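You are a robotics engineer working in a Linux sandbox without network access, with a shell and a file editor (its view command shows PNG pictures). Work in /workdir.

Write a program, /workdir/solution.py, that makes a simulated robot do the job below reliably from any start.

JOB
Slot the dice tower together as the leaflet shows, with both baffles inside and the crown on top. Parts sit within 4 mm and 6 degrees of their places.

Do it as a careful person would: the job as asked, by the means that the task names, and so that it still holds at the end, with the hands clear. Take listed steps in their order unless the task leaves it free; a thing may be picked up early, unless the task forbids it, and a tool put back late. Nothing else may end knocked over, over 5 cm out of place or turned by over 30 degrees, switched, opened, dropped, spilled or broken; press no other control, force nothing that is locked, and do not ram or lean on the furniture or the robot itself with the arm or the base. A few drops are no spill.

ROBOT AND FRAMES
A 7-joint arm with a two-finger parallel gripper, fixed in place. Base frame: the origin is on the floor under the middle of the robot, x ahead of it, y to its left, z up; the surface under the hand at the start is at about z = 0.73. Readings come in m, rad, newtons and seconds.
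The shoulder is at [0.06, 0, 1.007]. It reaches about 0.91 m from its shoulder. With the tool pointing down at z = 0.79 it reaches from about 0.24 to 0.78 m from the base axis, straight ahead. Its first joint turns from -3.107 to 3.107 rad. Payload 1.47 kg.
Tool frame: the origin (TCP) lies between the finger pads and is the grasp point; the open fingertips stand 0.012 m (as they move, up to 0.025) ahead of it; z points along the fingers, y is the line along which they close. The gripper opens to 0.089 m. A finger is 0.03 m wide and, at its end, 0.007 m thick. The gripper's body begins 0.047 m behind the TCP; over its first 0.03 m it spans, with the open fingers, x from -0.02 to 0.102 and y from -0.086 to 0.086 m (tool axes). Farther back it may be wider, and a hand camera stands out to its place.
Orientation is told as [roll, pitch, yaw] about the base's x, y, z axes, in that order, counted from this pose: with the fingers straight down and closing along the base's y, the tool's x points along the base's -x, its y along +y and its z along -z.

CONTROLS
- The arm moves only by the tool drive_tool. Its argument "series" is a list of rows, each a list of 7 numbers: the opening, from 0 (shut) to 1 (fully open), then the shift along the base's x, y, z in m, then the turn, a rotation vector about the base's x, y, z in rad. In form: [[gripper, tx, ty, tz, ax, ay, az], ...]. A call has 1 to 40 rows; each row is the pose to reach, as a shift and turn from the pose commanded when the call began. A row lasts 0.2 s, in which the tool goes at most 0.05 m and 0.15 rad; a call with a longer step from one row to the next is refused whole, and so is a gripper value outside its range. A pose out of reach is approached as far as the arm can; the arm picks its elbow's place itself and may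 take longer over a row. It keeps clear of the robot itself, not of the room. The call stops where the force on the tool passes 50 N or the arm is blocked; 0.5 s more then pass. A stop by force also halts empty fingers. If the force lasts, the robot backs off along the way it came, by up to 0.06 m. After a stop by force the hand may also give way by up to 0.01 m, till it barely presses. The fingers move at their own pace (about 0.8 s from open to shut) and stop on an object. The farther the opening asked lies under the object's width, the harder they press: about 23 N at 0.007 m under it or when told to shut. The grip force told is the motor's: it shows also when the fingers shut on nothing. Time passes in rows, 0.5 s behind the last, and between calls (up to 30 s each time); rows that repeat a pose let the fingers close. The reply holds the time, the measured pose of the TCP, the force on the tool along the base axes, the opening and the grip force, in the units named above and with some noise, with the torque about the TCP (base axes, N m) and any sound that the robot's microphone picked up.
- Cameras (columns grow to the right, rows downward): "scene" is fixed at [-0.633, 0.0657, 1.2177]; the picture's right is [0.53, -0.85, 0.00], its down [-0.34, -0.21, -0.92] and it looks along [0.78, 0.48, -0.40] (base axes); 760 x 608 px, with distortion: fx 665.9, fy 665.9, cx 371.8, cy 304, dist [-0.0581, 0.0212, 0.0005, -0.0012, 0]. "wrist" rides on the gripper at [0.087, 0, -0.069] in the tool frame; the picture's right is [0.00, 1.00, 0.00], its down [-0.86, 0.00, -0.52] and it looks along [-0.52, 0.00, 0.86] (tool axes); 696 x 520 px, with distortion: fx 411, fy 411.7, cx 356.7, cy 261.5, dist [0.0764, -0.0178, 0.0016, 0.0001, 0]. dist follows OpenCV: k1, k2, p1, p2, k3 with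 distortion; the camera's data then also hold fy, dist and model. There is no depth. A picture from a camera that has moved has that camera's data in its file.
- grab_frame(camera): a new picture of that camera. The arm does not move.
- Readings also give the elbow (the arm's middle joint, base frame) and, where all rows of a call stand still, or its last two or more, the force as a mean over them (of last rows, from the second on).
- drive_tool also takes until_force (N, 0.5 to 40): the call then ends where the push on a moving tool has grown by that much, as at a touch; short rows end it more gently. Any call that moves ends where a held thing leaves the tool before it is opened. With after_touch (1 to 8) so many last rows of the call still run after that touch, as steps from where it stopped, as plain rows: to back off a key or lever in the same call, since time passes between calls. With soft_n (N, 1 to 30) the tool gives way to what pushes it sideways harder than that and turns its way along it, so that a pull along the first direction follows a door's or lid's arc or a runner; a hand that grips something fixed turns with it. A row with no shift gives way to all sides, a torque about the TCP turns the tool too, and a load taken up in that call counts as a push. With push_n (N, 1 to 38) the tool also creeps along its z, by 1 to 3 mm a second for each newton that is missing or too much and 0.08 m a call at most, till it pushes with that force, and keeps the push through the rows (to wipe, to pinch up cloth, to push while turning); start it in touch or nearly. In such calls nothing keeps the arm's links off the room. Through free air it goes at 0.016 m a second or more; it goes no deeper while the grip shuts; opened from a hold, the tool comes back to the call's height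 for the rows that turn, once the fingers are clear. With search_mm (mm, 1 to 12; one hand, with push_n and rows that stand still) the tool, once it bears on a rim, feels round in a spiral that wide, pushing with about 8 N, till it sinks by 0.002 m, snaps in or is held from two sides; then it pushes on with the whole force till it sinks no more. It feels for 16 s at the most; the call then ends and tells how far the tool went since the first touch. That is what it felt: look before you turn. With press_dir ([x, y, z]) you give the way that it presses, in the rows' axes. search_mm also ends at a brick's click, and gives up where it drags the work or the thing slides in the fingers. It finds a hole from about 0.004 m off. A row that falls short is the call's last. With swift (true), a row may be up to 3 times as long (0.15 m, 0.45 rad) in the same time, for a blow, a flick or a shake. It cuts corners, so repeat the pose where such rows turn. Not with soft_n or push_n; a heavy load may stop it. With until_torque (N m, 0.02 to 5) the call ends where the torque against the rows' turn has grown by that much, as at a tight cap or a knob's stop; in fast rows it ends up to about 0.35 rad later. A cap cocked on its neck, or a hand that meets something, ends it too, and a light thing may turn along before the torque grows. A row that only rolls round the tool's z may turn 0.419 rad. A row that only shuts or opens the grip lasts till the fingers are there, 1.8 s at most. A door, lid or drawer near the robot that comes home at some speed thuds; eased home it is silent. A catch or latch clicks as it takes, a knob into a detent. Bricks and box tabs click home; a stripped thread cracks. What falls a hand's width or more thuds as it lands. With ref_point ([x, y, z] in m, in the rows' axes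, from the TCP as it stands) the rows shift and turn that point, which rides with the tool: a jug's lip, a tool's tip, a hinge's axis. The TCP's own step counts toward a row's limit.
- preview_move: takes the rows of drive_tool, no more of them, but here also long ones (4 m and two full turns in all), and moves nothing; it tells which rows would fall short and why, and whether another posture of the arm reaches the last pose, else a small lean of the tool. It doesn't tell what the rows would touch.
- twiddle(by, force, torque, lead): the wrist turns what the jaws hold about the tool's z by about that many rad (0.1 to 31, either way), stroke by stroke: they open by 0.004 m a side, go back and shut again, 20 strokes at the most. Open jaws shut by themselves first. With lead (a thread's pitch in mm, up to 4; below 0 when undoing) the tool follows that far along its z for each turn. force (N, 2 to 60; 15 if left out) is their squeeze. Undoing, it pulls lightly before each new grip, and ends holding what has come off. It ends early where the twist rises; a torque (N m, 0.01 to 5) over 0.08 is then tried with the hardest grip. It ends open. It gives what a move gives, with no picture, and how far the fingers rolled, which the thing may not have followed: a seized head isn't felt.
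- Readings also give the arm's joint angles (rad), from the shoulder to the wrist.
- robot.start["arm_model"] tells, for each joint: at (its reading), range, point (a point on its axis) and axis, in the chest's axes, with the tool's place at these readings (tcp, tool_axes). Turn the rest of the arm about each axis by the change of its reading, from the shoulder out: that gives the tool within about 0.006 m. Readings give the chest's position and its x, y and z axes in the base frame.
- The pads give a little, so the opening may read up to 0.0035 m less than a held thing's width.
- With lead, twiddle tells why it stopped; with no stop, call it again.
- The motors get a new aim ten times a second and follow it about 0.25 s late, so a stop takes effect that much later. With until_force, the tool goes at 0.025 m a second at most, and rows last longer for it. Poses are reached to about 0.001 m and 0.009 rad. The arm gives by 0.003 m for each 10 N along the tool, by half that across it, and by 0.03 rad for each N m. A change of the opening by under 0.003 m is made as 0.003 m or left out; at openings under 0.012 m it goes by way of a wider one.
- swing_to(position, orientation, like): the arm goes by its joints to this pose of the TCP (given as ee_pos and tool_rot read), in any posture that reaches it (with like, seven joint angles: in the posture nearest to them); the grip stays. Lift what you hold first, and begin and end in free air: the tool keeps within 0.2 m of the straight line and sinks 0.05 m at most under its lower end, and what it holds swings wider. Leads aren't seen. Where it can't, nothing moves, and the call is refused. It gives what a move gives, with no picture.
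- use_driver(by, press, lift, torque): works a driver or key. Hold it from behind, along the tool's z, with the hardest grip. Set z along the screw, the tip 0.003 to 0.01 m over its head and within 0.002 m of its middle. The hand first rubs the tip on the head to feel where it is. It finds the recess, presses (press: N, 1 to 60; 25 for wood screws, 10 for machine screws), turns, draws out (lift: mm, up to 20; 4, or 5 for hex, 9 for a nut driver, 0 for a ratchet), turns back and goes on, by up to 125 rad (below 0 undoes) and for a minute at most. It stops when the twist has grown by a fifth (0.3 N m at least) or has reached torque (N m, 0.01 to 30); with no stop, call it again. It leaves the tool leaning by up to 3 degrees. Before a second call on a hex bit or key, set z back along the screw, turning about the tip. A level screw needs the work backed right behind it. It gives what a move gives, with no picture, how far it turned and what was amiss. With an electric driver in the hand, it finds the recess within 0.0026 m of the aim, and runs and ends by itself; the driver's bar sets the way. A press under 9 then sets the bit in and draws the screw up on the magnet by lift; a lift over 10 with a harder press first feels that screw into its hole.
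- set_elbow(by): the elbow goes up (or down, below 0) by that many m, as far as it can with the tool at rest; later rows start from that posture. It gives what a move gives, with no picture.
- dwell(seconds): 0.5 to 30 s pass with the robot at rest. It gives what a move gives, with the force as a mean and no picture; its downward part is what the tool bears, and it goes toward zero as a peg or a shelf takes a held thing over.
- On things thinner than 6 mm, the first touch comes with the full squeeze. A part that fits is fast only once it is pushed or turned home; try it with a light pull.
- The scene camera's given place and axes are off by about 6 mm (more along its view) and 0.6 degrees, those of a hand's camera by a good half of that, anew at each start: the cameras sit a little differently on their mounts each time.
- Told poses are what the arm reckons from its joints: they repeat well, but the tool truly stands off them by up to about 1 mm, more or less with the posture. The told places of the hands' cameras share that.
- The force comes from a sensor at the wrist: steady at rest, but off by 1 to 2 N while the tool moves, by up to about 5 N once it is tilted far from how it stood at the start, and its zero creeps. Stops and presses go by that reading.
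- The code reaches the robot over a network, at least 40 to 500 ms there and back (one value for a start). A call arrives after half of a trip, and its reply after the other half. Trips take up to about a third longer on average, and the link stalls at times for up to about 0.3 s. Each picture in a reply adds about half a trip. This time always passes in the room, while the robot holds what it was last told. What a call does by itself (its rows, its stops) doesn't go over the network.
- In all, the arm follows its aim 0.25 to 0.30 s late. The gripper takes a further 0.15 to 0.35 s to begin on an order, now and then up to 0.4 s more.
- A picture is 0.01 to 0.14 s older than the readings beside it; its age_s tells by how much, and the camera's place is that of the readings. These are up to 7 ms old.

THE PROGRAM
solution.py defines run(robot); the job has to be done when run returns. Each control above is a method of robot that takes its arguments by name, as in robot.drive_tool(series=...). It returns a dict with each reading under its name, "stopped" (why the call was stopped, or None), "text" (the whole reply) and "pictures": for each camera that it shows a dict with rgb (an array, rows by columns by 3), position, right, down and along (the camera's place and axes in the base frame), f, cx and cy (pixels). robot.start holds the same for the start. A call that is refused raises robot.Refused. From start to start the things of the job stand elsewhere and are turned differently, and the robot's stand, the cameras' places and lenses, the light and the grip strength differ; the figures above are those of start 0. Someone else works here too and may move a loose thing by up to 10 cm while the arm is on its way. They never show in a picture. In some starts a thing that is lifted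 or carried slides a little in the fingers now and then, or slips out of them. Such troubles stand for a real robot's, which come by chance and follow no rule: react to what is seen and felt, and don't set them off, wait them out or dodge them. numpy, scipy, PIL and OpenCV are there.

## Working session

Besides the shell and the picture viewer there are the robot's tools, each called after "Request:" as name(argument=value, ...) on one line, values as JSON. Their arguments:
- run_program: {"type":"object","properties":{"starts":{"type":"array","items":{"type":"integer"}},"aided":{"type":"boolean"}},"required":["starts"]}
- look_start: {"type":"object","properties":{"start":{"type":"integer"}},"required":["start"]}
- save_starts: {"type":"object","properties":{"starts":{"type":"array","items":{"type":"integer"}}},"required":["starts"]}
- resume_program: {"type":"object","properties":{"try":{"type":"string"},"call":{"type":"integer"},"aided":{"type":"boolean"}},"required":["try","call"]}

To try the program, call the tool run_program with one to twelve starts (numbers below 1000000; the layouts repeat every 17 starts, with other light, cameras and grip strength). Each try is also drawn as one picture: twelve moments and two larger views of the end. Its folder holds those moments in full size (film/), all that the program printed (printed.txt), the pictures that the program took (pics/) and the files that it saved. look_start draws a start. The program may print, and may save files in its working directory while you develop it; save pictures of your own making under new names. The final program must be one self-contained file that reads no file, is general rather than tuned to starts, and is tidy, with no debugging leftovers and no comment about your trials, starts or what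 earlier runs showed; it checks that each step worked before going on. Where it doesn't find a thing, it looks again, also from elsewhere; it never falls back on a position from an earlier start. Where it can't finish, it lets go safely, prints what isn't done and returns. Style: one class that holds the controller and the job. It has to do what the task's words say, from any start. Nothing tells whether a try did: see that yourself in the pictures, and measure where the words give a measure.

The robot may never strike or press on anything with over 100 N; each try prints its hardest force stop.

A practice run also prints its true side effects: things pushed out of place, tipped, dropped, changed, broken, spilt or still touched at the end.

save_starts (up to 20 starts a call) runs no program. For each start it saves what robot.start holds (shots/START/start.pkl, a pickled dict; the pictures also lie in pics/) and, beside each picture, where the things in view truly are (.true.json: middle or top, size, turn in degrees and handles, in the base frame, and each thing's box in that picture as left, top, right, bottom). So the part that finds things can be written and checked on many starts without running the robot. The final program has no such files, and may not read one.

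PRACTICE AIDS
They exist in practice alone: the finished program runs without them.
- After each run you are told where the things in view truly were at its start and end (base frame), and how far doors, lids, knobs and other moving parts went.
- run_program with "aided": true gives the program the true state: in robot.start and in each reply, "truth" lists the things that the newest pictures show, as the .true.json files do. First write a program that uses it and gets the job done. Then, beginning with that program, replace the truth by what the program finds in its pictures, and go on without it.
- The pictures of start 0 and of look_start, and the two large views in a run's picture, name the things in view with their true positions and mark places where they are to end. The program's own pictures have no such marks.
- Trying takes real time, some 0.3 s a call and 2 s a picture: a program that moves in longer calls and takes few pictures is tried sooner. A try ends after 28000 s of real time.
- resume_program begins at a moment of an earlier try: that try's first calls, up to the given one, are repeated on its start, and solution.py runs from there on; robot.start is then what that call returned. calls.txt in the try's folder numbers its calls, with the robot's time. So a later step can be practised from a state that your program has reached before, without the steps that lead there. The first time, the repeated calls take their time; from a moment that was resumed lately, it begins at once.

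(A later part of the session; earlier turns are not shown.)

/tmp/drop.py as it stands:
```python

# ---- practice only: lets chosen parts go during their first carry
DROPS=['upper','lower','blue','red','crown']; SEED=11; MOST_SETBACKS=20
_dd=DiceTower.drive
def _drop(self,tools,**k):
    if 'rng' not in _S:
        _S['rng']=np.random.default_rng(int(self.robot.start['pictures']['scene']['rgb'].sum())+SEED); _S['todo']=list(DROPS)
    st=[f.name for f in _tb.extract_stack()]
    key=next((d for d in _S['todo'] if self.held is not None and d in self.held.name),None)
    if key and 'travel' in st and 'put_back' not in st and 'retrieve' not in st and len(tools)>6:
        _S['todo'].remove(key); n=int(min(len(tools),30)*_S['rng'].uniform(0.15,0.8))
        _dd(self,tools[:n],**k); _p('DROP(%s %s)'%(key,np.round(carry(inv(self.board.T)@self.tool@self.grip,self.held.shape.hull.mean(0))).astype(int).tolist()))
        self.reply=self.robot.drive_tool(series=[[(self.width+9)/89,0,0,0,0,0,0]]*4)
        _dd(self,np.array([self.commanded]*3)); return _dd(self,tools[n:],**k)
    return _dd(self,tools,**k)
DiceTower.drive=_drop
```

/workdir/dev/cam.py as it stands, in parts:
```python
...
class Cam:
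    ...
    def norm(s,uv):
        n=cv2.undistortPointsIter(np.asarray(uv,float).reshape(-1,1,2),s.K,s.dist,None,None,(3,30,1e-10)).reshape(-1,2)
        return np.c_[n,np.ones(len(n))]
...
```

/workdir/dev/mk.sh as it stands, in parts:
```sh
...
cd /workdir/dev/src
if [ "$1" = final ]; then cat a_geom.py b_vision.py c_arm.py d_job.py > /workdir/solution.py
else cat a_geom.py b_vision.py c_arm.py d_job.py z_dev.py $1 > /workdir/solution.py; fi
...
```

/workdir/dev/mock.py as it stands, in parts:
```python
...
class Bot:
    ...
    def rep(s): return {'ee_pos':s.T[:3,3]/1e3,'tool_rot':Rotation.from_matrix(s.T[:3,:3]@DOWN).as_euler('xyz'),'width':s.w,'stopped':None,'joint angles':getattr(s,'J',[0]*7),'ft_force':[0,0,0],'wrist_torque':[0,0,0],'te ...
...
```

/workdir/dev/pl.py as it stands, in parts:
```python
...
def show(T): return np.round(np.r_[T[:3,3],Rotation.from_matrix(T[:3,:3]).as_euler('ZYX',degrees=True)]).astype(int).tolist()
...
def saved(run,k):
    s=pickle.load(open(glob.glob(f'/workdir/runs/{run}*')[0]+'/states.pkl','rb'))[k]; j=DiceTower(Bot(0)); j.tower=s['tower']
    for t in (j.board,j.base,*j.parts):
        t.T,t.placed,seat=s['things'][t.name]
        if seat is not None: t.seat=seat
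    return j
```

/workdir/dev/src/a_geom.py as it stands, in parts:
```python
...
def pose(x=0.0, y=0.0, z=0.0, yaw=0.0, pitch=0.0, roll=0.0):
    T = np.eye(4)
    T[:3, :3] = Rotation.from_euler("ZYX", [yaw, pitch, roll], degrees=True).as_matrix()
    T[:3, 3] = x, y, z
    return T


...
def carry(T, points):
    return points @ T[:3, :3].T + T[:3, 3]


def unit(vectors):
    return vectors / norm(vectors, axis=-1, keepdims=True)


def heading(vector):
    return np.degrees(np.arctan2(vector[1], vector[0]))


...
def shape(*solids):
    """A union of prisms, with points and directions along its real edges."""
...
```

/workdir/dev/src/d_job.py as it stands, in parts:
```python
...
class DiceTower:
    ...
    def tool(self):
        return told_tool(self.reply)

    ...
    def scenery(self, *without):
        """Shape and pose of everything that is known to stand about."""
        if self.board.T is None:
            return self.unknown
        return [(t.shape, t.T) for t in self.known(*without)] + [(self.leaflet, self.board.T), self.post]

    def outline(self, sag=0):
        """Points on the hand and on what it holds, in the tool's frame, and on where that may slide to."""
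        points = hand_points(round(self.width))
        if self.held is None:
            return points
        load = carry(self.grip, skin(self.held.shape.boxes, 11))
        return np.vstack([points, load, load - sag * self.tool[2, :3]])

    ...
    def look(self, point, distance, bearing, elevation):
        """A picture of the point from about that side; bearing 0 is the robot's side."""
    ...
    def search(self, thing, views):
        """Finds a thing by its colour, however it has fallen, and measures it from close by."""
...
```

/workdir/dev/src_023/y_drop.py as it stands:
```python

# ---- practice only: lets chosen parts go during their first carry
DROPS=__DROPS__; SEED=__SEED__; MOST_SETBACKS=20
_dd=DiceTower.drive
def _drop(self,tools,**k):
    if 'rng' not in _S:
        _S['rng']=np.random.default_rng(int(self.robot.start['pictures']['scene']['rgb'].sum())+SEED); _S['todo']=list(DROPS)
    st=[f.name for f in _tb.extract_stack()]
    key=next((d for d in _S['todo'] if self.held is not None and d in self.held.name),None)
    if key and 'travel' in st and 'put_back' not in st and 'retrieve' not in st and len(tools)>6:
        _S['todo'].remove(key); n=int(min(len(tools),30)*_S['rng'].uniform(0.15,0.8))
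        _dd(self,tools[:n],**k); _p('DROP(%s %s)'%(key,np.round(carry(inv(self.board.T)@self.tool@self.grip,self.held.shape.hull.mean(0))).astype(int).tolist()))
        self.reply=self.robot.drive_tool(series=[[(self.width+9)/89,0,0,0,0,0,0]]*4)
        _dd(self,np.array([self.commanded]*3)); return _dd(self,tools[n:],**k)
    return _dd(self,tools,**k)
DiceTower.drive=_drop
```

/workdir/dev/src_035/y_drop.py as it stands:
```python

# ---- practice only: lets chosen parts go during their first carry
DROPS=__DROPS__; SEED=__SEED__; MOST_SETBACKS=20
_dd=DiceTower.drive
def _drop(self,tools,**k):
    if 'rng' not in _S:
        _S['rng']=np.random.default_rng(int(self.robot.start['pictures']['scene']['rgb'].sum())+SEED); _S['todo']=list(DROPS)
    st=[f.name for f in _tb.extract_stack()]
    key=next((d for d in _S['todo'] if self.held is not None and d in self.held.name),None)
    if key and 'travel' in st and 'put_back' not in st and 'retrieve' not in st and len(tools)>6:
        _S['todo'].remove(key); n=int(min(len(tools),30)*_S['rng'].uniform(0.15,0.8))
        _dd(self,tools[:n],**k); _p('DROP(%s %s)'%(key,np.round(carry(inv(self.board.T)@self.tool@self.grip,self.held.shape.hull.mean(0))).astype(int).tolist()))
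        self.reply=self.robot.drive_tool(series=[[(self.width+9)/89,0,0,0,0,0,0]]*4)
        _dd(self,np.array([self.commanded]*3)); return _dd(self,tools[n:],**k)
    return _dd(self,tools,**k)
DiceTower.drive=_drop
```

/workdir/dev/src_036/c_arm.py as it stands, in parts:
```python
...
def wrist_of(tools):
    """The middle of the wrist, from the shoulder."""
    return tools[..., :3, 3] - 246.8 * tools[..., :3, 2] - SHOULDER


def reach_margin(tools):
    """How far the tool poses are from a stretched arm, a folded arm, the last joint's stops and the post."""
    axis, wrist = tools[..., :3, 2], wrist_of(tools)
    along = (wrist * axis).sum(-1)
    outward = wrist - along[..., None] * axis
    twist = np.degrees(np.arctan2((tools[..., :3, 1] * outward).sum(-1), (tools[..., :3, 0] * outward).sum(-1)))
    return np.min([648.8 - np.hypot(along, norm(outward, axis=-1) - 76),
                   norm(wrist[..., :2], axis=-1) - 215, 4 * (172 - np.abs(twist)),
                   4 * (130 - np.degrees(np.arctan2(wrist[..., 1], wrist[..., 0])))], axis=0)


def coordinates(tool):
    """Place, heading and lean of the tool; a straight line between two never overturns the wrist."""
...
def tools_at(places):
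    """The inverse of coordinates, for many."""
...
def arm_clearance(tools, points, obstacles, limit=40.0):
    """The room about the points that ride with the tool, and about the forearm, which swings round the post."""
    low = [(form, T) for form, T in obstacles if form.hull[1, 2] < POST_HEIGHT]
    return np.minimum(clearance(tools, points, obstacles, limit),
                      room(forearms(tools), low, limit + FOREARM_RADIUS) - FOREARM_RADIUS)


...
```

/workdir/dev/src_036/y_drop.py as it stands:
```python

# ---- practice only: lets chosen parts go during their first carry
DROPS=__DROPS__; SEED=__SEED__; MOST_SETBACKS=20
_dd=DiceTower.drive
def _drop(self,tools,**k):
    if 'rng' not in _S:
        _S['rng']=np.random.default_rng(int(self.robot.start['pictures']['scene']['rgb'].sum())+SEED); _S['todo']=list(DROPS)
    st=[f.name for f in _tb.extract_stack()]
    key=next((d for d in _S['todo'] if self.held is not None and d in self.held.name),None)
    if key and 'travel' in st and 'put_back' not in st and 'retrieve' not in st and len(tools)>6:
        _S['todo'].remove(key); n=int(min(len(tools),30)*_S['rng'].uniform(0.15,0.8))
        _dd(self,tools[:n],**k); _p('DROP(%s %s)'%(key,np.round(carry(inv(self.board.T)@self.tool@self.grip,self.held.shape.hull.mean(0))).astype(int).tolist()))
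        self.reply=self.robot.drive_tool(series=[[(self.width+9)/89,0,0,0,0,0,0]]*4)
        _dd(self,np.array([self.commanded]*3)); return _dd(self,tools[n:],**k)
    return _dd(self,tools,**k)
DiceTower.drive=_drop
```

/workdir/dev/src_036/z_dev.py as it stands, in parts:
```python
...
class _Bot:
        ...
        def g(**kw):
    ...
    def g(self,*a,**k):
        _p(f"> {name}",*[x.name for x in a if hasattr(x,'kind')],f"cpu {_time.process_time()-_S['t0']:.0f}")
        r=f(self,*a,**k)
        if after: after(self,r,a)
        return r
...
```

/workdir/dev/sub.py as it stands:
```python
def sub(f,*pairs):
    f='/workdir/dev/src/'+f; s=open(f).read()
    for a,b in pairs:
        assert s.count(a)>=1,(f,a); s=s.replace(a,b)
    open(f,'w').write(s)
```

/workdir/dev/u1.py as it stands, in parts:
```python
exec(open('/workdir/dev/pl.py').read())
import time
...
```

Request:
run_program(starts=[73,74,76,82,83,84], aided=true)

```text
start 73: the program ran to its end; ended at 1834 s after 509 calls; force stops 0; side effects: none; picture: runs/038_start73/film.png
truly, at the start (base frame, m): dice tower base middle [0.057, 0.637, 0.772], turned 0.0 degrees; slotted side wall middle [-0.159, 0.661, 0.844], turned 0.0 degrees; slotted side wall middle [0.271, 0.664, 0.844], turned 0.0 degrees; yellow baffle middle [-0.157, 0.479, 0.76], turned 0.0 degrees; yellow baffle middle [0.273, 0.482, 0.76], turned 0.0 degrees; blue end panel middle [-0.158, 0.591, 0.832], turned 0.0 degrees; red end panel middle [0.272, 0.594, 0.806], turned 0.0 degrees; tower crown middle [0.019, 0.482, 0.755], turned 86.0 degrees; green felt board middle [0.057, 0.582, 0.742], turned 0.0 degrees
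truly, at the end (base frame, m): dice tower base middle [0.074, 0.608, 0.772], turned 166.0 degrees; slotted side wall middle [0.118, 0.557, 0.856], turned 166.0 degrees; slotted side wall middle [0.137, 0.635, 0.856], turned 166.0 degrees; yellow baffle middle [0.116, 0.598, 0.839], turned 166.0 degrees; yellow baffle middle [0.139, 0.592, 0.887], turned -13.0 degrees; blue end panel middle [0.161, 0.586, 0.868], turned -14.0 degrees; red end panel middle [-0.095, 0.671, 0.758], turned -180.0 degrees; tower crown middle [0.019, 0.482, 0.755], turned 86.0 degrees; green felt board middle [0.057, 0.582, 0.742], turned 0.0 degrees
truly, parts that move: red mailer left inner wall turns from 90 (shut) to 0 (open) degrees: 0 at the start, 0 to 0 on the way, 0 at the end; red mailer left wall top turns from 90 (shut) to 0 (open) degrees: 0 at the start, 0 to 0 on the way, 0 at the end; red mailer left outer wall turns from 90 (shut) to 0 (open) degrees: -0 at the start, -0 to -0 on the way, -0 at the end; red mailer left back ear turns from 90 (shut) to 0 (open) degrees: 0 at the start, 0 to 0 on the way, 0 at the end; red mailer left lid wing turns from 90 (shut) to 0 (open) degrees: 0 at the start, 0 to 0 on the way, 0 at the end; red mailer left front ear turns from 90 (shut) to 0 (open) degrees: -0 at the start, -0 to -0 on the way, -0 at the end; red mailer front wall turns from 90 (shut) to 0 (open) degrees: 0 at the start, 0 to 0 on the way, 0 at the end; red mailer back wall turns from 90 (shut) to 0 (open) degrees: -0 at the start, -0 to -0 on the way, -0 at the end
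Setback: the upper baffle slipped out of the fingers
Setback: the lower baffle slipped out of the fingers
Setback: the blue end panel slipped out of the fingers
Setback: the red end panel slipped out of the fingers
Setback: the arm found no way to a pose
Setback: the arm found no way to a pose
Setback: the arm found no way to a pose
Setback: the arm found no way to a pose
Setback: the arm found no way to a pose
Not done: the red end panel isn't set; the crown isn't set
cpu 514 calls 509 pics 159

start 74: the program ran to its end; ended at 1853 s after 598 calls; force stops 0; side effects: none; picture: runs/038_start74/film.png
truly, at the start (base frame, m): dice tower base middle [0.053, 0.621, 0.772], turned 166.0 degrees; slotted side wall middle [-0.144, 0.616, 0.844], turned 0.0 degrees; slotted side wall middle [0.286, 0.619, 0.844], turned 0.0 degrees; yellow baffle middle [-0.142, 0.434, 0.76], turned 0.0 degrees; yellow baffle middle [0.288, 0.437, 0.76], turned 0.0 degrees; blue end panel middle [-0.143, 0.546, 0.832], turned 0.0 degrees; red end panel middle [0.287, 0.549, 0.806], turned 0.0 degrees; tower crown middle [0.146, 0.355, 0.755], turned 134.0 degrees; green felt board middle [0.072, 0.537, 0.742], turned 0.0 degrees
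truly, at the end (base frame, m): dice tower base middle [0.072, 0.593, 0.772], turned 167.0 degrees; slotted side wall middle [0.116, 0.542, 0.856], turned 167.0 degrees; slotted side wall middle [0.134, 0.618, 0.856], turned 166.0 degrees; yellow baffle middle [0.113, 0.582, 0.839], turned -13.0 degrees; yellow baffle middle [0.137, 0.577, 0.887], turned -13.0 degrees; blue end panel middle [0.159, 0.571, 0.867], turned -13.0 degrees; red end panel middle [0.091, 0.588, 0.893], turned -13.0 degrees; tower crown middle [0.126, 0.581, 0.964], turned -14.0 degrees; green felt board middle [0.072, 0.537, 0.742], turned 0.0 degrees; dice tower leaflet middle [0.13, 0.849, 0.863], turned -3.0 degrees
truly, parts that move: red mailer left inner wall turns from 90 (shut) to 0 (open) degrees: 0 at the start, 0 to 0 on the way, 0 at the end; red mailer left wall top turns from 90 (shut) to 0 (open) degrees: 0 at the start, 0 to 0 on the way, 0 at the end; red mailer left outer wall turns from 90 (shut) to 0 (open) degrees: -0 at the start, -0 to -0 on the way, -0 at the end; red mailer left lid wing turns from 90 (shut) to 0 (open) degrees: 0 at the start, 0 to 0 on the way, 0 at the end; red mailer left back ear turns from 90 (shut) to 0 (open) degrees: 0 at the start, 0 to 0 on the way, 0 at the end; red mailer left front ear turns from 90 (shut) to 0 (open) degrees: -0 at the start, -0 to -0 on the way, -0 at the end; red mailer front wall turns from 90 (shut) to 0 (open) degrees: 0 at the start, 0 to 0 on the way, 0 at the end
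Setback: the upper baffle slipped out of the fingers
Setback: the lower baffle slipped out of the fingers
Setback: the blue end panel slipped out of the fingers
Setback: the red end panel slipped out of the fingers
Setback: the crown slipped out of the fingers
The dice tower is complete.
cpu 442 calls 598 pics 193

start 76: the program ran to its end; ended at 2585 s after 785 calls; force stops 0; side effects: dt back was dropped, not set down; picture: runs/038_start76/film.png
truly, at the start (base frame, m): dice tower base middle [0.083, 0.525, 0.772], turned 107.0 degrees; slotted side wall middle [-0.157, 0.575, 0.844], turned 0.0 degrees; slotted side wall middle [0.273, 0.575, 0.844], turned 0.0 degrees; yellow baffle middle [-0.157, 0.393, 0.76], turned 0.0 degrees; yellow baffle middle [0.273, 0.393, 0.76], turned 0.0 degrees; blue end panel middle [-0.157, 0.505, 0.832], turned 0.0 degrees; red end panel middle [0.273, 0.505, 0.806], turned 0.0 degrees; tower crown middle [0.063, 0.323, 0.755], turned 19.0 degrees; green felt board middle [0.058, 0.495, 0.742], turned 0.0 degrees
truly, at the end (base frame, m): dice tower base middle [0.059, 0.55, 0.772], turned 166.0 degrees; slotted side wall middle [0.103, 0.499, 0.856], turned 166.0 degrees; slotted side wall middle [0.121, 0.574, 0.856], turned 166.0 degrees; yellow baffle middle [0.1, 0.54, 0.839], turned 166.0 degrees; yellow baffle middle [0.124, 0.534, 0.887], turned -14.0 degrees; blue end panel middle [0.146, 0.528, 0.867], turned 166.0 degrees; red end panel middle [0.078, 0.545, 0.893], turned 166.0 degrees; tower crown middle [0.111, 0.536, 0.964], turned 166.0 degrees; dice tower leaflet middle [0.17, 0.807, 0.863], turned 1.0 degrees; green felt board middle [0.058, 0.495, 0.742], turned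 0.0 degrees; blue card deck middle [0.458, 0.58, 0.739], turned 4.0 degrees; red mailer left inner wall middle [0.477, 0.402, 0.731], turned to 0.0 degrees (shut 90.0, open 0.0)
truly, parts that move: red mailer left inner wall turns from 90 (shut) to 0 (open) degrees: 0 at the start, 0 to 0 on the way, 0 at the end; red mailer left wall top turns from 90 (shut) to 0 (open) degrees: 0 at the start, 0 to 0 on the way, 0 at the end; red mailer left lid wing turns from 90 (shut) to 0 (open) degrees: 0 at the start, 0 to 0 on the way, 0 at the end; red mailer left back ear turns from 90 (shut) to 0 (open) degrees: 0 at the start, 0 to 0 on the way, 0 at the end; red mailer left outer wall turns from 90 (shut) to 0 (open) degrees: -0 at the start, -0 to -0 on the way, -0 at the end; red mailer left front ear turns from 90 (shut) to 0 (open) degrees: -0 at the start, -0 to -0 on the way, -0 at the end; red mailer front wall turns from 90 (shut) to 0 (open) degrees: 0 at the start, 0 to 0 on the way, 0 at the end
Setback: the base isn't where it was
Setback: the upper baffle slipped out of the fingers
Setback: the lower baffle slipped out of the fingers
Setback: the blue end panel slipped out of the fingers
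Setback: the blue end panel slipped out of the fingers
Setback: the red end panel slipped out of the fingers
Setback: the fingers didn't get the red end panel
Setback: the red end panel didn't stay where it was put
Setback: the crown slipped out of the fingers
The dice tower is complete.
cpu 626 calls 785 pics 260

start 82: the program ran to its end; ended at 2275 s after 710 calls; force stops 0; side effects: none; picture: runs/038_start82/film.png
truly, at the start (base frame, m): dice tower base middle [0.078, 0.551, 0.772], turned 8.0 degrees; slotted side wall middle [-0.126, 0.568, 0.844], turned -5.0 degrees; slotted side wall middle [0.302, 0.528, 0.844], turned -5.0 degrees; yellow baffle middle [-0.143, 0.387, 0.76], turned -5.0 degrees; yellow baffle middle [0.285, 0.347, 0.76], turned -5.0 degrees; blue end panel middle [-0.132, 0.499, 0.832], turned -5.0 degrees; red end panel middle [0.296, 0.458, 0.806], turned -5.0 degrees; tower crown middle [0.125, 0.382, 0.755], turned -180.0 degrees; green felt board middle [0.081, 0.469, 0.742], turned -5.0 degrees; red mailer left inner wall middle [0.477, 0.402, 0.731], turned to 0.0 degrees (shut 90.0, open 0.0); blue card deck middle [0.458, 0.58, 0.739], turned 4.0 degrees; red mailer left wall top middle [0.513, 0.402, 0.731], turned to 0.0 degrees (shut 90.0, open 0.0)
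truly, at the end (base frame, m): dice tower base middle [0.084, 0.539, 0.772], turned 175.0 degrees; slotted side wall middle [0.135, 0.495, 0.856], turned 175.0 degrees; slotted side wall middle [0.143, 0.573, 0.856], turned 175.0 degrees; yellow baffle middle [0.127, 0.535, 0.839], turned 174.0 degrees; yellow baffle middle [0.151, 0.532, 0.887], turned 174.0 degrees; blue end panel middle [0.174, 0.53, 0.867], turned 174.0 degrees; red end panel middle [0.104, 0.537, 0.893], turned -6.0 degrees; tower crown middle [0.139, 0.533, 0.964], turned -6.0 degrees; dice tower leaflet middle [0.019, 0.821, 0.863], turned -1.0 degrees; green felt board middle [0.081, 0.469, 0.742], turned -5.0 degrees
truly, parts that move: red mailer left inner wall turns from 90 (shut) to 0 (open) degrees: 0 at the start, 0 to 0 on the way, 0 at the end; red mailer left wall top turns from 90 (shut) to 0 (open) degrees: 0 at the start, 0 to 0 on the way, 0 at the end; red mailer left outer wall turns from 90 (shut) to 0 (open) degrees: -0 at the start, -0 to -0 on the way, -0 at the end; red mailer left lid wing turns from 90 (shut) to 0 (open) degrees: 0 at the start, 0 to 0 on the way, 0 at the end; red mailer left back ear turns from 90 (shut) to 0 (open) degrees: 0 at the start, 0 to 0 on the way, 0 at the end; red mailer left front ear turns from 90 (shut) to 0 (open) degrees: -0 at the start, -0 to -0 on the way, -0 at the end; red mailer front wall turns from 90 (shut) to 0 (open) degrees: 0 at the start, 0 to 0 on the way, 0 at the end; red mailer lid turns from 90 (shut) to 0 (open) degrees: -0 at the start, -0 to -0 on the way, -0 at the end
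Setback: the base slipped out of the fingers
Setback: the upper baffle slipped out of the fingers
Setback: the upper baffle can't be taken where it lies
Setback: the upper baffle can't be taken where it lies
Setback: the upper baffle can't be taken where it lies
Setback: the upper baffle has tipped or turned
Setback: the lower baffle slipped out of the fingers
Setback: the red end panel slipped out of the fingers
Setback: the crown slipped out of the fingers
The dice tower is complete.
cpu 620 calls 710 pics 228

start 83: the program ran to its end; ended at 1391 s after 388 calls; force stops 0; side effects: none; picture: runs/038_start83/film.png
truly, at the start (base frame, m): dice tower base middle [0.05, 0.501, 0.772], turned -168.0 degrees; slotted side wall middle [-0.158, 0.539, 0.844], turned -1.0 degrees; slotted side wall middle [0.272, 0.531, 0.844], turned -1.0 degrees; yellow baffle middle [-0.161, 0.357, 0.76], turned -1.0 degrees; yellow baffle middle [0.269, 0.349, 0.76], turned -1.0 degrees; blue end panel middle [-0.159, 0.469, 0.832], turned -1.0 degrees; red end panel middle [0.271, 0.461, 0.806], turned -1.0 degrees; tower crown middle [0.114, 0.326, 0.755], turned 49.0 degrees; red mailer left inner wall middle [0.477, 0.402, 0.731], turned to 0.0 degrees (shut 90.0, open 0.0); red mailer left wall top middle [0.513, 0.402, 0.731], turned to 0.0 degrees (shut 90.0, open 0.0); blue card deck middle [0.458, 0.58, 0.739], turned 4.0 degrees; red mailer left outer wall middle [0.551, 0.402, 0.731], turned to -0.0 degrees (shut 90.0, open 0.0); red mailer left front ear middle [0.562, 0.311, 0.731], turned to -0.0 degrees (shut 90.0, open 0.0); red mailer left back ear middle [0.562, 0.494, 0.731], turned to 0.0 degrees (shut 90.0, open 0.0); green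 felt board middle [0.056, 0.455, 0.742], turned -1.0 degrees; red mailer left lid wing middle [0.571, 0.587, 0.731], turned to 0.0 degrees (shut 90.0, open 0.0)
truly, at the end (base frame, m): dice tower base middle [0.069, 0.524, 0.772], turned 165.0 degrees; slotted side wall middle [0.112, 0.472, 0.856], turned 165.0 degrees; slotted side wall middle [0.132, 0.548, 0.856], turned 165.0 degrees; yellow baffle middle [-0.145, 0.357, 0.776], turned -17.0 degrees; yellow baffle middle [0.134, 0.507, 0.887], turned 165.0 degrees; blue end panel middle [-0.159, 0.469, 0.832], turned -1.0 degrees; red end panel middle [0.271, 0.461, 0.806], turned -1.0 degrees; tower crown middle [0.114, 0.326, 0.755], turned 49.0 degrees; dice tower leaflet middle [0.118, 0.794, 0.863], turned -1.0 degrees; green felt board middle [0.055, 0.455, 0.742], turned -1.0 degrees
truly, parts that move: red mailer left inner wall turns from 90 (shut) to 0 (open) degrees: 0 at the start, 0 to 0 on the way, 0 at the end; red mailer left wall top turns from 90 (shut) to 0 (open) degrees: 0 at the start, 0 to 0 on the way, 0 at the end; red mailer left outer wall turns from 90 (shut) to 0 (open) degrees: -0 at the start, -0 to -0 on the way, -0 at the end; red mailer left front ear turns from 90 (shut) to 0 (open) degrees: -0 at the start, -0 to -0 on the way, -0 at the end; red mailer left back ear turns from 90 (shut) to 0 (open) degrees: 0 at the start, 0 to 0 on the way, 0 at the end; red mailer left lid wing turns from 90 (shut) to 0 (open) degrees: 0 at the start, 0 to 0 on the way, 0 at the end; red mailer front wall turns from 90 (shut) to 0 (open) degrees: 0 at the start, 0 to 0 on the way, 0 at the end
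Setback: the upper baffle slipped out of the fingers
Setback: the upper baffle has tipped or turned
Setback: the lower baffle slipped out of the fingers
Setback: the arm found no way to a pose
Setback: the arm found no way to a pose
Setback: the arm found no way to a pose
Setback: the arm found no way to a pose
Setback: the arm found no way to a pose
Not done: the lower baffle isn't set; the blue end panel isn't set; the red end panel isn't set; the crown isn't set
cpu 765 calls 388 pics 128

start 84: the program ran to its end; ended at 1186 s after 337 calls; force stops 0; side effects: none; picture: runs/038_start84/film.png
truly, at the start (base frame, m): dice tower base middle [0.013, 0.531, 0.772], turned 0.0 degrees; slotted side wall middle [-0.202, 0.555, 0.844], turned 0.0 degrees; slotted side wall middle [0.228, 0.556, 0.844], turned 0.0 degrees; yellow baffle middle [-0.202, 0.373, 0.76], turned 0.0 degrees; yellow baffle middle [0.228, 0.374, 0.76], turned 0.0 degrees; blue end panel middle [-0.202, 0.485, 0.832], turned 0.0 degrees; red end panel middle [0.228, 0.486, 0.806], turned 0.0 degrees; tower crown middle [-0.033, 0.395, 0.755], turned -96.0 degrees; green felt board middle [0.013, 0.476, 0.742], turned 0.0 degrees; dice tower leaflet middle [0.018, 0.786, 0.863], turned 2.0 degrees
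truly, at the end (base frame, m): dice tower base middle [0.026, 0.545, 0.772], turned 166.0 degrees; slotted side wall middle [0.069, 0.494, 0.856], turned 166.0 degrees; slotted side wall middle [0.089, 0.57, 0.856], turned 166.0 degrees; yellow baffle middle [-0.202, 0.373, 0.76], turned 0.0 degrees; yellow baffle middle [0.058, 0.537, 0.964], turned 165.0 degrees; blue end panel middle [-0.202, 0.485, 0.832], turned 0.0 degrees; red end panel middle [0.228, 0.486, 0.806], turned 0.0 degrees; tower crown middle [-0.033, 0.395, 0.755], turned -96.0 degrees; dice tower leaflet middle [0.018, 0.786, 0.863], turned 2.0 degrees; green felt board middle [0.013, 0.476, 0.742], turned 0.0 degrees
truly, parts that move: red mailer left inner wall turns from 90 (shut) to 0 (open) degrees: 0 at the start, 0 to 0 on the way, 0 at the end; red mailer left wall top turns from 90 (shut) to 0 (open) degrees: 0 at the start, 0 to 0 on the way, 0 at the end; red mailer left back ear turns from 90 (shut) to 0 (open) degrees: 0 at the start, 0 to 0 on the way, 0 at the end; red mailer left outer wall turns from 90 (shut) to 0 (open) degrees: -0 at the start, -0 to -0 on the way, -0 at the end; red mailer left lid wing turns from 90 (shut) to 0 (open) degrees: 0 at the start, 0 to 0 on the way, 0 at the end; red mailer left front ear turns from 90 (shut) to 0 (open) degrees: -0 at the start, -0 to -0 on the way, -0 at the end; red mailer front wall turns from 90 (shut) to 0 (open) degrees: 0 at the start, 0 to 0 on the way, 0 at the end
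Setback: the upper baffle slipped out of the fingers
Setback: the arm was held up on its way
Setback: the arm was held up on its way
Setback: the arm was held up on its way
Setback: the arm was held up on its way
Setback: the arm was held up on its way
Not done: the upper baffle isn't set; the lower baffle isn't set; the blue end panel isn't set; the red end panel isn't set; the crown isn't set
cpu 343 calls 337 pics 110
```

```bash
cd /workdir; for n in 73 83; do echo "=== $n"; grep -n "no way" -B9 -m1 runs/038_start$n/log.txt | cut -c1-190; done; echo "=== 84"; grep "held up" -B5 -m2 runs/038_start84/log.txt | cut -c1-230;  grep "plan cost\|DROP\|guess upper" runs/038_start84/log.txt | sed -n 4,14p | cut -c1-200
```

```text
=== 73
870-  #498 t1649 22  [122.3 615.1 1022.6] F[0.3 0.2 0.1] w0.0 J[1.3 0.5 0.3 1.2 -0.1 1.5 -2.6] sw20  
871-  #499 t1652 13 4 [121.9 614.8 984.4] F[-0.1 -0.6 0.5] w0.0 J[1.3 0.5 0.3 1.3 -0.1 1.3 -2.6] sw24 stopped in row 13: the force on the tool changed by as much as was asked; the commanded 
872-     NOT ARRIVED [0.59, 0.28, -6.79, -0.23, 0.17, 0.13]
873-  #500 t1654 13 4 [121.9 615.1 984.2] F[-0.2 -0.9 0.6] w0.0 J[1.3 0.5 0.3 1.3 -0.1 1.3 -2.6] sw24 stopped in row 4: the force on the tool changed by as much as was asked; the commanded p
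874-     NOT ARRIVED [0.33, 0.43, -17.59, -0.29, -0.12, 0.18]
875-  #501 t1662 35  [22.9 629.6 903.9] F[0.3 0.2 0.2] w0.0 J[1.4 0.6 0.3 1.4 -0.2 1.2 -2.4] sw32  
876-     NOT ARRIVED [-0.36, -0.13, 80.3, -0.0, -0.0, -0.0]
877-  #502 t1664 8  [23.3 629.6 924.1] F[0.2 0.1 -0.1] w0.0 J[1.4 0.6 0.3 1.3 -0.2 1.2 -2.4] sw32  
878-> examine red end panel cpu 352
879:!! SETBACK the arm found no way to a pose
=== 83
470-     guess crown fit412.. 81 81 54 34 31 31 29 -> [114.0, 326.1, 738.2, 48.9, -0.3, 0.2]
471-  #290 t924 12  [7.4 479.4 912.6] F[1.1 0.0 0.4] w88.8 J[2.4 0.0 -0.7 2.2 -0.0 0.7 -1.7] sw-1  
472-  #292 t936 29  [141.1 428.0 952.4] F[0.2 0.3 0.9] w88.8 J[2.1 -0.0 -0.7 2.1 0.1 1.2 -0.3] sw7  
473-  #294 t944 29  [187.5 453.0 1003.6] F[0.6 -0.2 0.3] w88.8 J[1.8 -0.0 -0.5 2.0 0.1 1.2 1.8] sw5  
474-    hand_eye [0.36, -0.14, 4.16, -0.37, -0.11, -0.12]
475-    fit426 survey board v[89 90 91 92 93 94 95 96] share 0.62 n 1682 step [-4.1 -0.01 -0.49 0.01 0.02 0.01]
476-     guess base fit427.. 73 74 26 21 -> [69.1, 524.4, 738.5, 165.0, -0.0, -0.1]
477-     guess crown fit435.. 80 80 51 80 28 28 29 -> [114.0, 326.0, 737.9, 48.9, -0.2, 0.2]
478-     guess lower baffle fit449.. 26 -> None
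479:!! SETBACK the arm found no way to a pose
=== 84
  #211 t680 6  [100.2 559.6 1097.0] F[0.0 -0.4 -0.3] w50.7 J[1.6 0.3 -0.1 1.3 0.0 1.6 1.5] sw-6  
  #212 t682 swing_to  [101.0 559.3 1096.7] F[0.4 -0.4 -0.1] w50.7 J[0.8 0.5 0.9 1.2 -0.4 1.6 1.7] sw61  
  #213 t684 3  [100.6 559.3 1096.6] F[0.0 -0.4 0.1] w16.0 J[0.8 0.4 0.9 1.2 -0.4 1.6 1.7] sw61  
  #214 t692 33  [-28.4 558.5 967.2] F[0.1 -1.2 -0.2] w16.0 J[1.9 1.4 0.9 0.5 -2.1 2.5 0.4] sw-4 stopped in row 32: the arm was blocked (arm near the robot's body); the commanded pose is now the measured one stopped in row 32: the 
     NOT ARRIVED [1.0, 2.29, 1.12, 1.31, 0.25, 1.22]
!! SETBACK the arm was held up on its way
--
  #241 t802 5  [100.3 560.2 1097.2] F[1.0 0.0 -0.4] w88.4 J[1.7 0.3 -0.3 1.2 0.1 1.6 1.0] sw-17  
  #242 t804 swing_to  [101.2 560.5 1096.9] F[-0.2 -0.7 0.3] w88.4 J[0.8 0.5 1.0 1.2 -0.4 1.6 1.2] sw63  
  #243 t806 3  [100.8 560.5 1096.9] F[0.0 -0.8 0.4] w15.6 J[0.8 0.5 0.9 1.2 -0.4 1.6 1.2] sw63  
  #244 t813 29  [-29.2 552.4 965.3] F[0.3 -1.2 -1.2] w15.6 J[1.9 1.4 0.8 0.6 -2.0 2.6 0.5] sw3 stopped in row 27: the arm was blocked (arm near the robot's body); the commanded pose is now the measured one stopped in row 27: the a
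     NOT ARRIVED [-0.03, 2.65, 2.42, 2.69, -0.12, 1.05]
!! SETBACK the arm was held up on its way
     plan cost 55 grasp [0.0, 0.0, -13.0, 180.0, 0.0, 180.0] tool [-203.0, 555.0, 936.0, 180.0, 0.0, 0.0] -> [69.0, 495.0, 948.0, -14.0, -0.0, 0.0] out [0.0, -0.0, 30.0]
     plan cost 62 grasp [0.0, 0.0, 3.0, 180.0, 0.0, 180.0] tool [227.0, 373.0, 783.0, -90.0, -0.0, -1.0] -> [109.0, 524.0, 901.0, 76.0, 13.0, 54.0] out [-0.0, 0.0, 30.0]
DROP(upper [211, -99, 61])
     guess upper baffle fit201.. 31 -> None
     guess upper baffle fit203.. 25 -> None
     guess upper baffle fit205.. 89 84 81 59 64 66 53 76 54 59 -> [266.3, 379.3, 756.0, 95.4, 1.0, 90.8]
     guess upper baffle fit225.. 83 43 43 83 -> [266.4, 379.2, 755.9, -84.5, -0.7, -91.3]
     guess upper baffle fit243.. 76 41 41 76 -> [293.4, 370.6, 756.9, -84.2, 0.7, -91.8]
     plan cost 25 grasp [0.0, -20.5, -21.0, -180.0, 0.0, 90.0] tool [273.0, 368.0, 778.0, 96.0, 1.0, 2.0] -> [57.0, 537.0, 984.0, 256.0, -0.0, 0.0] out [0.0, 0.0, 30.0]
     guess upper baffle fit270.. 77 52 52 74 -> [36.2, 541.3, 963.4, 76.0, -0.1, -88.7]
     plan cost 51 grasp [0.0, 0.0, 3.0, -0.0, 0.0, 180.0] tool [33.0, 542.0, 964.0, 76.0, -22.0, -86.0] -> [108.0, 524.0, 900.0, 76.0, 13.0, 54.0] out [0.0, 0.0, 30.0]
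```

```bash
cd /workdir/dev; cat > u6.py <<'E'
exec(open('/workdir/dev/off.py').read())
import re
rows=[]
def feat(tool):
    axis,w=tool[:3,2],wrist_of(tool); bend=w+76*unit(np.cross(axis,np.cross(-w,axis))); L=norm(bend)
    d=np.degrees(np.arccos(np.clip((L*L+298**2-351**2)/(2*L*298),-1,1)))
    return heading(w),heading(bend),L,d
for log in sorted(glob.glob('/workdir/runs/0[123]*/log.txt')):
    txt=open(log).read().split('\n')
    for i,l in enumerate(txt):
        m=re.search(r'plan cost.*tool (\[.*?\]) -> (\[.*?\])',l)
        if m:
            seg=[]
            for k in txt[i+1:]:
                if k.startswith(('> let_go','!! SET')): seg.append(k); break
                seg.append(k)
            bl=any('near the robot' in k for k in seg)
            F=[feat(tools_at(np.array([eval(g)]))[0]@pose(z=-b)) for g in m.groups() for b in (0,60)]
            f=max(F,key=lambda f:f[1]-.45*f[3]); rows.append((f[1]-.45*f[3],*f,bl,log.split('/')[-2]))
rows.sort(reverse=True)
for r in rows[:26]: print(*['%.0f'%x for x in r[:5]],*r[5:])
print([('%.0f'%r[0],r[6]) for r in rows if r[5]],len(rows))
E
python3 u6.py; grep -n "red end\|DROP(red" ../runs/038_start73/log.txt | sed -n '/DROP/,$p' | grep -v "fit[0-9]* \(survey\|inspect\)" | head -14 | cut -c1-170;  sed -n '/DROP(red/,$p' ../runs/038_start73/log.txt | grep "plan cost" | cut -c1-200
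```

```text
119 118 122 644 7 True 038_start84
119 118 122 644 7 True 038_start84
119 118 122 644 8 True 038_start84
118 118 123 640 10 True 038_start84
118 118 123 640 10 True 038_start84
110 115 117 628 16 True 022_start41
110 115 117 628 16 True 022_start41
108 124 129 490 45 False 038_start76
108 113 116 621 18 True 014_start26
107 114 116 611 22 False 014_start36
106 112 112 636 12 False 014_start34
106 114 116 607 23 False 014_start30
106 112 112 634 13 False 025_start68
106 112 115 615 20 False 014_start28
105 112 115 615 20 False 015_start28
105 111 114 616 20 False 025_start62
105 113 115 606 23 False 035_start81
105 113 115 608 22 False 025_start64
105 113 115 605 23 False 025_start70
105 113 115 604 23 False 018_start30
105 113 115 604 23 False 018_start30
105 113 115 604 23 False 018_start30
104 113 115 602 24 False 016_start30
104 112 114 613 21 False 014_start29
104 113 115 600 24 False 022_start47
104 114 117 578 29 False 014_start33
[('119', '038_start84'), ('119', '038_start84'), ('119', '038_start84'), ('118', '038_start84'), ('118', '038_start84'), ('110', '022_start41'), ('110', '022_start41'), ('108', '014_start26')] 646
774:DROP(red [205, 5, 121])
779:!! SETBACK the red end panel slipped out of the fingers
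790:   truth [('blue end pa', 161, 586, 868, -13.0, 0), ('red end pan', 122, 615, 943, -109.0, 44), ('slotted sid', 137, 636, 856, 166.0, 2), ('yellow baff', 116, 597, 84
808:     guess red end panel fit679.. 23 -> None
813:     guess red end panel fit681.. 21 -> None
814:> search red end panel cpu 323
815:     guess red end panel fit683.. 69 69 69 69 56 37 55 40 29 36 -> [144.2, 656.8, 991.2, 156.9, -4.3, 43.9]
816:> examine red end panel cpu 331
820:     guess red end panel fit703.. 71 55 56 71 -> [144.2, 656.7, 991.2, 157.0, -4.5, 43.8]
865:> set_part red end panel cpu 335
866:> retrieve red end panel cpu 335
867:> drag red end panel cpu 352
878:> examine red end panel cpu 352
```

```bash
cd /workdir/dev; python3 - <<'E'
from sub import sub
sub('a_geom.py',("    return np.degrees(np.arctan2(vector[1], vector[0]))","    return np.degrees(np.arctan2(vector[..., 1], vector[..., 0]))"))
sub('c_arm.py',
('''    along = (wrist * axis).sum(-1)
    outward = wrist - along[..., None] * axis
''','''    outward = unit(wrist - (wrist * axis).sum(-1, keepdims=True) * axis)
    bend = wrist - 76 * outward
    slack = 648.8 - norm(bend, axis=-1)
'''),
('''    return np.min([648.8 - np.hypot(along, norm(outward, axis=-1) - 76),
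                   norm(wrist[..., :2], axis=-1) - 215, 4 * (172 - np.abs(twist)),
                   4 * (130 - np.degrees(np.arctan2(wrist[..., 1], wrist[..., 0])))], axis=0)
''','''    # The straighter the arm, the less it can bend round the post.
    round_post = 109 + 1.57 * np.sqrt(slack.clip(0)) - heading(bend)
    return np.min([slack, norm(wrist[..., :2], axis=-1) - 215, 4 * (172 - np.abs(twist)),
                   4 * (130 - heading(wrist)), 10 * round_post], axis=0)
'''))
E
sed -n 455,470p ../runs/038_start83/log.txt | cut -c1-150;  sed -n 479,492p ../runs/038_start83/log.txt | cut -c1-150; grep -n "no way" -B2 ../runs/038_start83/log.txt | tail -12 | cut -c1-150
cat > u7.py <<'E'
exec(open('/workdir/dev/pl.py').read())
j=saved('038_start83',-1); p=j.parts[3]; print(show(p.T))
j.robot.T=tools_at(np.array([[187.5,453,1003.6,-30,4,0]]))[0]; j.reply=j.robot.rep(); j.commanded=j.tool
tv=j.travel
def travel(g):
    print('goal',coordinates(g).round(),reach_margin(g).round(),arm_clearance(g[None],j.outline(),j.scenery()).round(),heading(wrist_of(g)).round(),wrist_of(g).round()); t=time.time()
    try: tv(g)
    finally: print(time.time()-t)
j.travel=travel
for b in (-50,50): j.look(carry(p.T,p.shape.hull.mean(0)),330,b,50)
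E
python3 u7.py 2>&1 | tail -8
```

```text
  #275 t869 12  [-148.9 358.5 900.2] F[0.3 -0.3 0.1] w10.0 J[0.4 0.4 1.8 2.3 -0.5 1.0 -1.9] sw102  
  #276 t874 19  [99.9 559.3 1096.5] F[0.7 -0.4 0.1] w10.0 J[0.8 0.5 1.1 1.2 -0.5 1.6 -1.2] sw76  
  #277 t876 swing_to  [100.1 559.5 1096.4] F[0.6 -0.6 -0.1] w10.0 J[1.3 0.3 0.2 1.3 -0.1 1.6 -1.4] sw13  
> survey cpu 231
  #278 t878 3  [99.9 559.5 1096.9] F[0.3 -0.4 0.4] w88.8 J[1.3 0.3 0.2 1.3 -0.1 1.6 -1.4] sw14  
  #279 t887 39  [319.9 442.1 1031.6] F[0.4 -0.6 0.2] w88.8 J[1.2 0.1 -0.1 1.8 -0.2 1.2 1.5] sw0  
   truth [('yellow baff', -145, 357, 776, -17.0, 0)]
  #281 t890 13  [38.8 445.4 1165.5] F[0.1 -0.2 0.1] w88.8 J[1.7 0.3 0.1 1.1 -0.4 2.1 2.5] sw3  
  #283 t894 10  [78.9 309.2 1026.6] F[0.3 0.0 0.7] w88.8 J[1.6 -0.6 -0.1 2.4 -0.0 1.3 2.1] sw13  
  #285 t900 25  [54.6 382.9 1035.5] F[0.2 0.0 0.4] w88.8 J[2.1 -0.4 -0.4 2.2 -0.2 1.3 -0.0] sw47  
  #286 t905 24  [32.1 448.3 1043.4] F[0.5 -0.3 0.7] w88.8 J[2.4 -0.1 -0.7 1.9 -0.1 1.3 -2.0] sw26  
  #288 t908 9  [-124.2 472.2 1035.0] F[-1.0 -0.1 0.3] w88.8 J[2.3 0.3 -0.7 1.6 0.6 1.6 -2.1] sw-39  
    hand_eye [0.57, 0.71, 3.89, -0.28, -0.14, -0.1]
    fit403 survey board v[89 90 91 92 93] share 0.65 n 1265 step [-0.05 -0.08 0.24 0.0 -0.01 -0.06]
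     guess base fit404.. 77 77 29 24 -> [69.2, 524.6, 739.0, 165.1, 0.1, -0.2]
     guess crown fit412.. 81 81 54 34 31 31 29 -> [114.0, 326.1, 738.2, 48.9, -0.3, 0.2]
!! SETBACK the arm found no way to a pose
> regroup cpu 354
> put_back cpu 354
  #296 t975 3  [187.5 452.9 1003.5] F[0.3 -0.2 0.5] w88.8 J[1.8 -0.0 -0.5 2.0 0.1 1.2 1.8] sw5  
  #297 t978 12  [190.8 451.2 1053.2] F[0.7 0.1 0.1] w88.8 J[1.8 -0.1 -0.5 1.8 0.0 1.3 1.8] sw7  
  #298 t981 9  [100.3 559.9 1096.7] F[0.5 0.0 0.8] w88.8 J[1.8 0.3 -0.5 1.3 0.2 1.6 1.4] sw-26  
  #299 t982 swing_to  [100.8 559.6 1096.5] F[0.2 -0.4 0.7] w88.8 J[1.6 0.3 -0.1 1.3 0.0 1.6 1.5] sw-4  
> survey cpu 354
  #300 t983 3  [100.7 559.7 1096.2] F[0.3 -0.3 0.8] w88.8 J[1.6 0.3 -0.1 1.3 0.0 1.6 1.5] sw-5  
  #301 t986 8  [215.1 439.1 1031.4] F[0.4 0.1 0.5] w88.8 J[1.5 -0.0 -0.2 1.9 -0.2 1.3 1.7] sw2  
  #303 t994 37  [64.0 387.1 1160.6] F[1.0 0.3 -0.1] w88.8 J[2.0 -0.8 -0.4 2.3 -0.0 1.0 -0.5] sw118  
  #305 t999 21  [76.1 344.0 1087.8] F[0.7 -0.2 0.4] w88.8 J[1.5 -0.7 -0.1 2.3 0.1 1.2 0.9] sw16  
  #306 t1004 20  [86.3 307.8 1026.7] F[0.1 0.0 0.3] w88.8 J[1.1 -0.6 0.3 2.4 0.2 1.3 2.2] sw-58  
  #308 t1010 26  [24.4 375.2 1035.4] F[0.1 -0.3 0.3] w88.8 J[1.6 -0.4 0.0 2.2 0.0 1.3 0.2] sw-3  
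--
532-     guess crown fit531.. 80 80 49 29 29 29 29 -> [114.1, 326.2, 737.9, 49.0, -0.2, 0.3]
533-     guess lower baffle fit545.. 28 -> None
534:!! SETBACK the arm found no way to a pose
--
559-     guess crown fit579.. 77 77 49 26 32 28 29 -> [113.9, 326.4, 739.4, 48.9, -0.1, 0.1]
560-     guess lower baffle fit593.. 26 -> None
561:!! SETBACK the arm found no way to a pose
--
586-     guess crown fit627.. 75 75 46 76 29 28 28 -> [113.9, 326.0, 738.9, 49.0, 0.0, 0.1]
587-     guess lower baffle fit641.. 29 -> None
588:!! SETBACK the arm found no way to a pose
    for b in (-50,50): j.look(carry(p.T,p.shape.hull.mean(0)),330,b,50)
                       ~~~~~~^^^^^^^^^^^^^^^^^^^^^^^^^^^^^^^^^^^^^^^^^^
  File "d_job", line 187, in look
  File "/workdir/dev/u7.py", line 7, in travel
    try: tv(g)
         ~~^^^
  File "d_job", line 123, in travel
Setback: the arm found no way to a pose
```

```bash
cd /workdir/dev; ls; wc -l src/*.py; cat mk.sh; cat mkd.sh; cat u7.py
```

```text
az.py
ba.py
br.py
cam.py
col.py
explore_base.py
fv.py
fw.py
ins.sh
jj.py
jk.py
lay.py
lg.sh
lv.py
mk.sh
mk2.sh
mk_masks.py
mkd.sh
ml.pkl
ml_new.py
ml_old.py
ml_prep.py
ml_res0.pkl
ml_res1.pkl
ml_show.py
mock.py
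mont.py
o1.py
off.py
p1.py
p2.py
p3.py
pl.py
q1.py
q2.py
q3.py
r1.py
r2.py
r3.py
r4.py
r5.py
s1.py
s2.py
s3.py
s4.py
se.py
se2.py
shape.py
sl.py
solution_036.py
src
src_011
src_013
src_014
src_016
src_022
src_023
src_035
src_036
st.py
strips.py
sub.py
sv.py
t1.py
t2.py
t3.py
t4.py
t5.py
u1.py
u2.py
u3.py
u4.py
u5.py
u6.py
u7.py
x1.py
x2.py
  237 src/a_geom.py
  308 src/b_vision.py
  147 src/c_arm.py
  882 src/d_job.py
   16 src/y_drop.py
    8 src/y_old.py
   15 src/y_res.py
  103 src/z_dev.py
 1716 total
#!/bin/bash
cd /workdir/dev/src
if [ "$1" = final ]; then cat a_geom.py b_vision.py c_arm.py d_job.py > /workdir/solution.py
else cat a_geom.py b_vision.py c_arm.py d_job.py z_dev.py $1 > /workdir/solution.py; fi
python3 -m py_compile /workdir/solution.py && rm -rf /workdir/__pycache__
#!/bin/bash
# mkd.sh "['upper',..]" SEED
cd /workdir/dev; sed "s/__DROPS__/$1/; s/__SEED__/$2/" src/y_drop.py > /tmp/drop.py; ./mk.sh /tmp/drop.py
exec(open('/workdir/dev/pl.py').read())
j=saved('038_start83',-1); p=j.parts[3]; print(show(p.T))
j.robot.T=tools_at(np.array([[187.5,453,1003.6,-30,4,0]]))[0]; j.reply=j.robot.rep(); j.commanded=j.tool
tv=j.travel
def travel(g):
    print('goal',coordinates(g).round(),reach_margin(g).round(),arm_clearance(g[None],j.outline(),j.scenery()).round(),heading(wrist_of(g)).round(),wrist_of(g).round()); t=time.time()
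    try: tv(g)
    finally: print(time.time()-t)
j.travel=travel
for b in (-50,50): j.look(carry(p.T,p.shape.hull.mean(0)),330,b,50)
```

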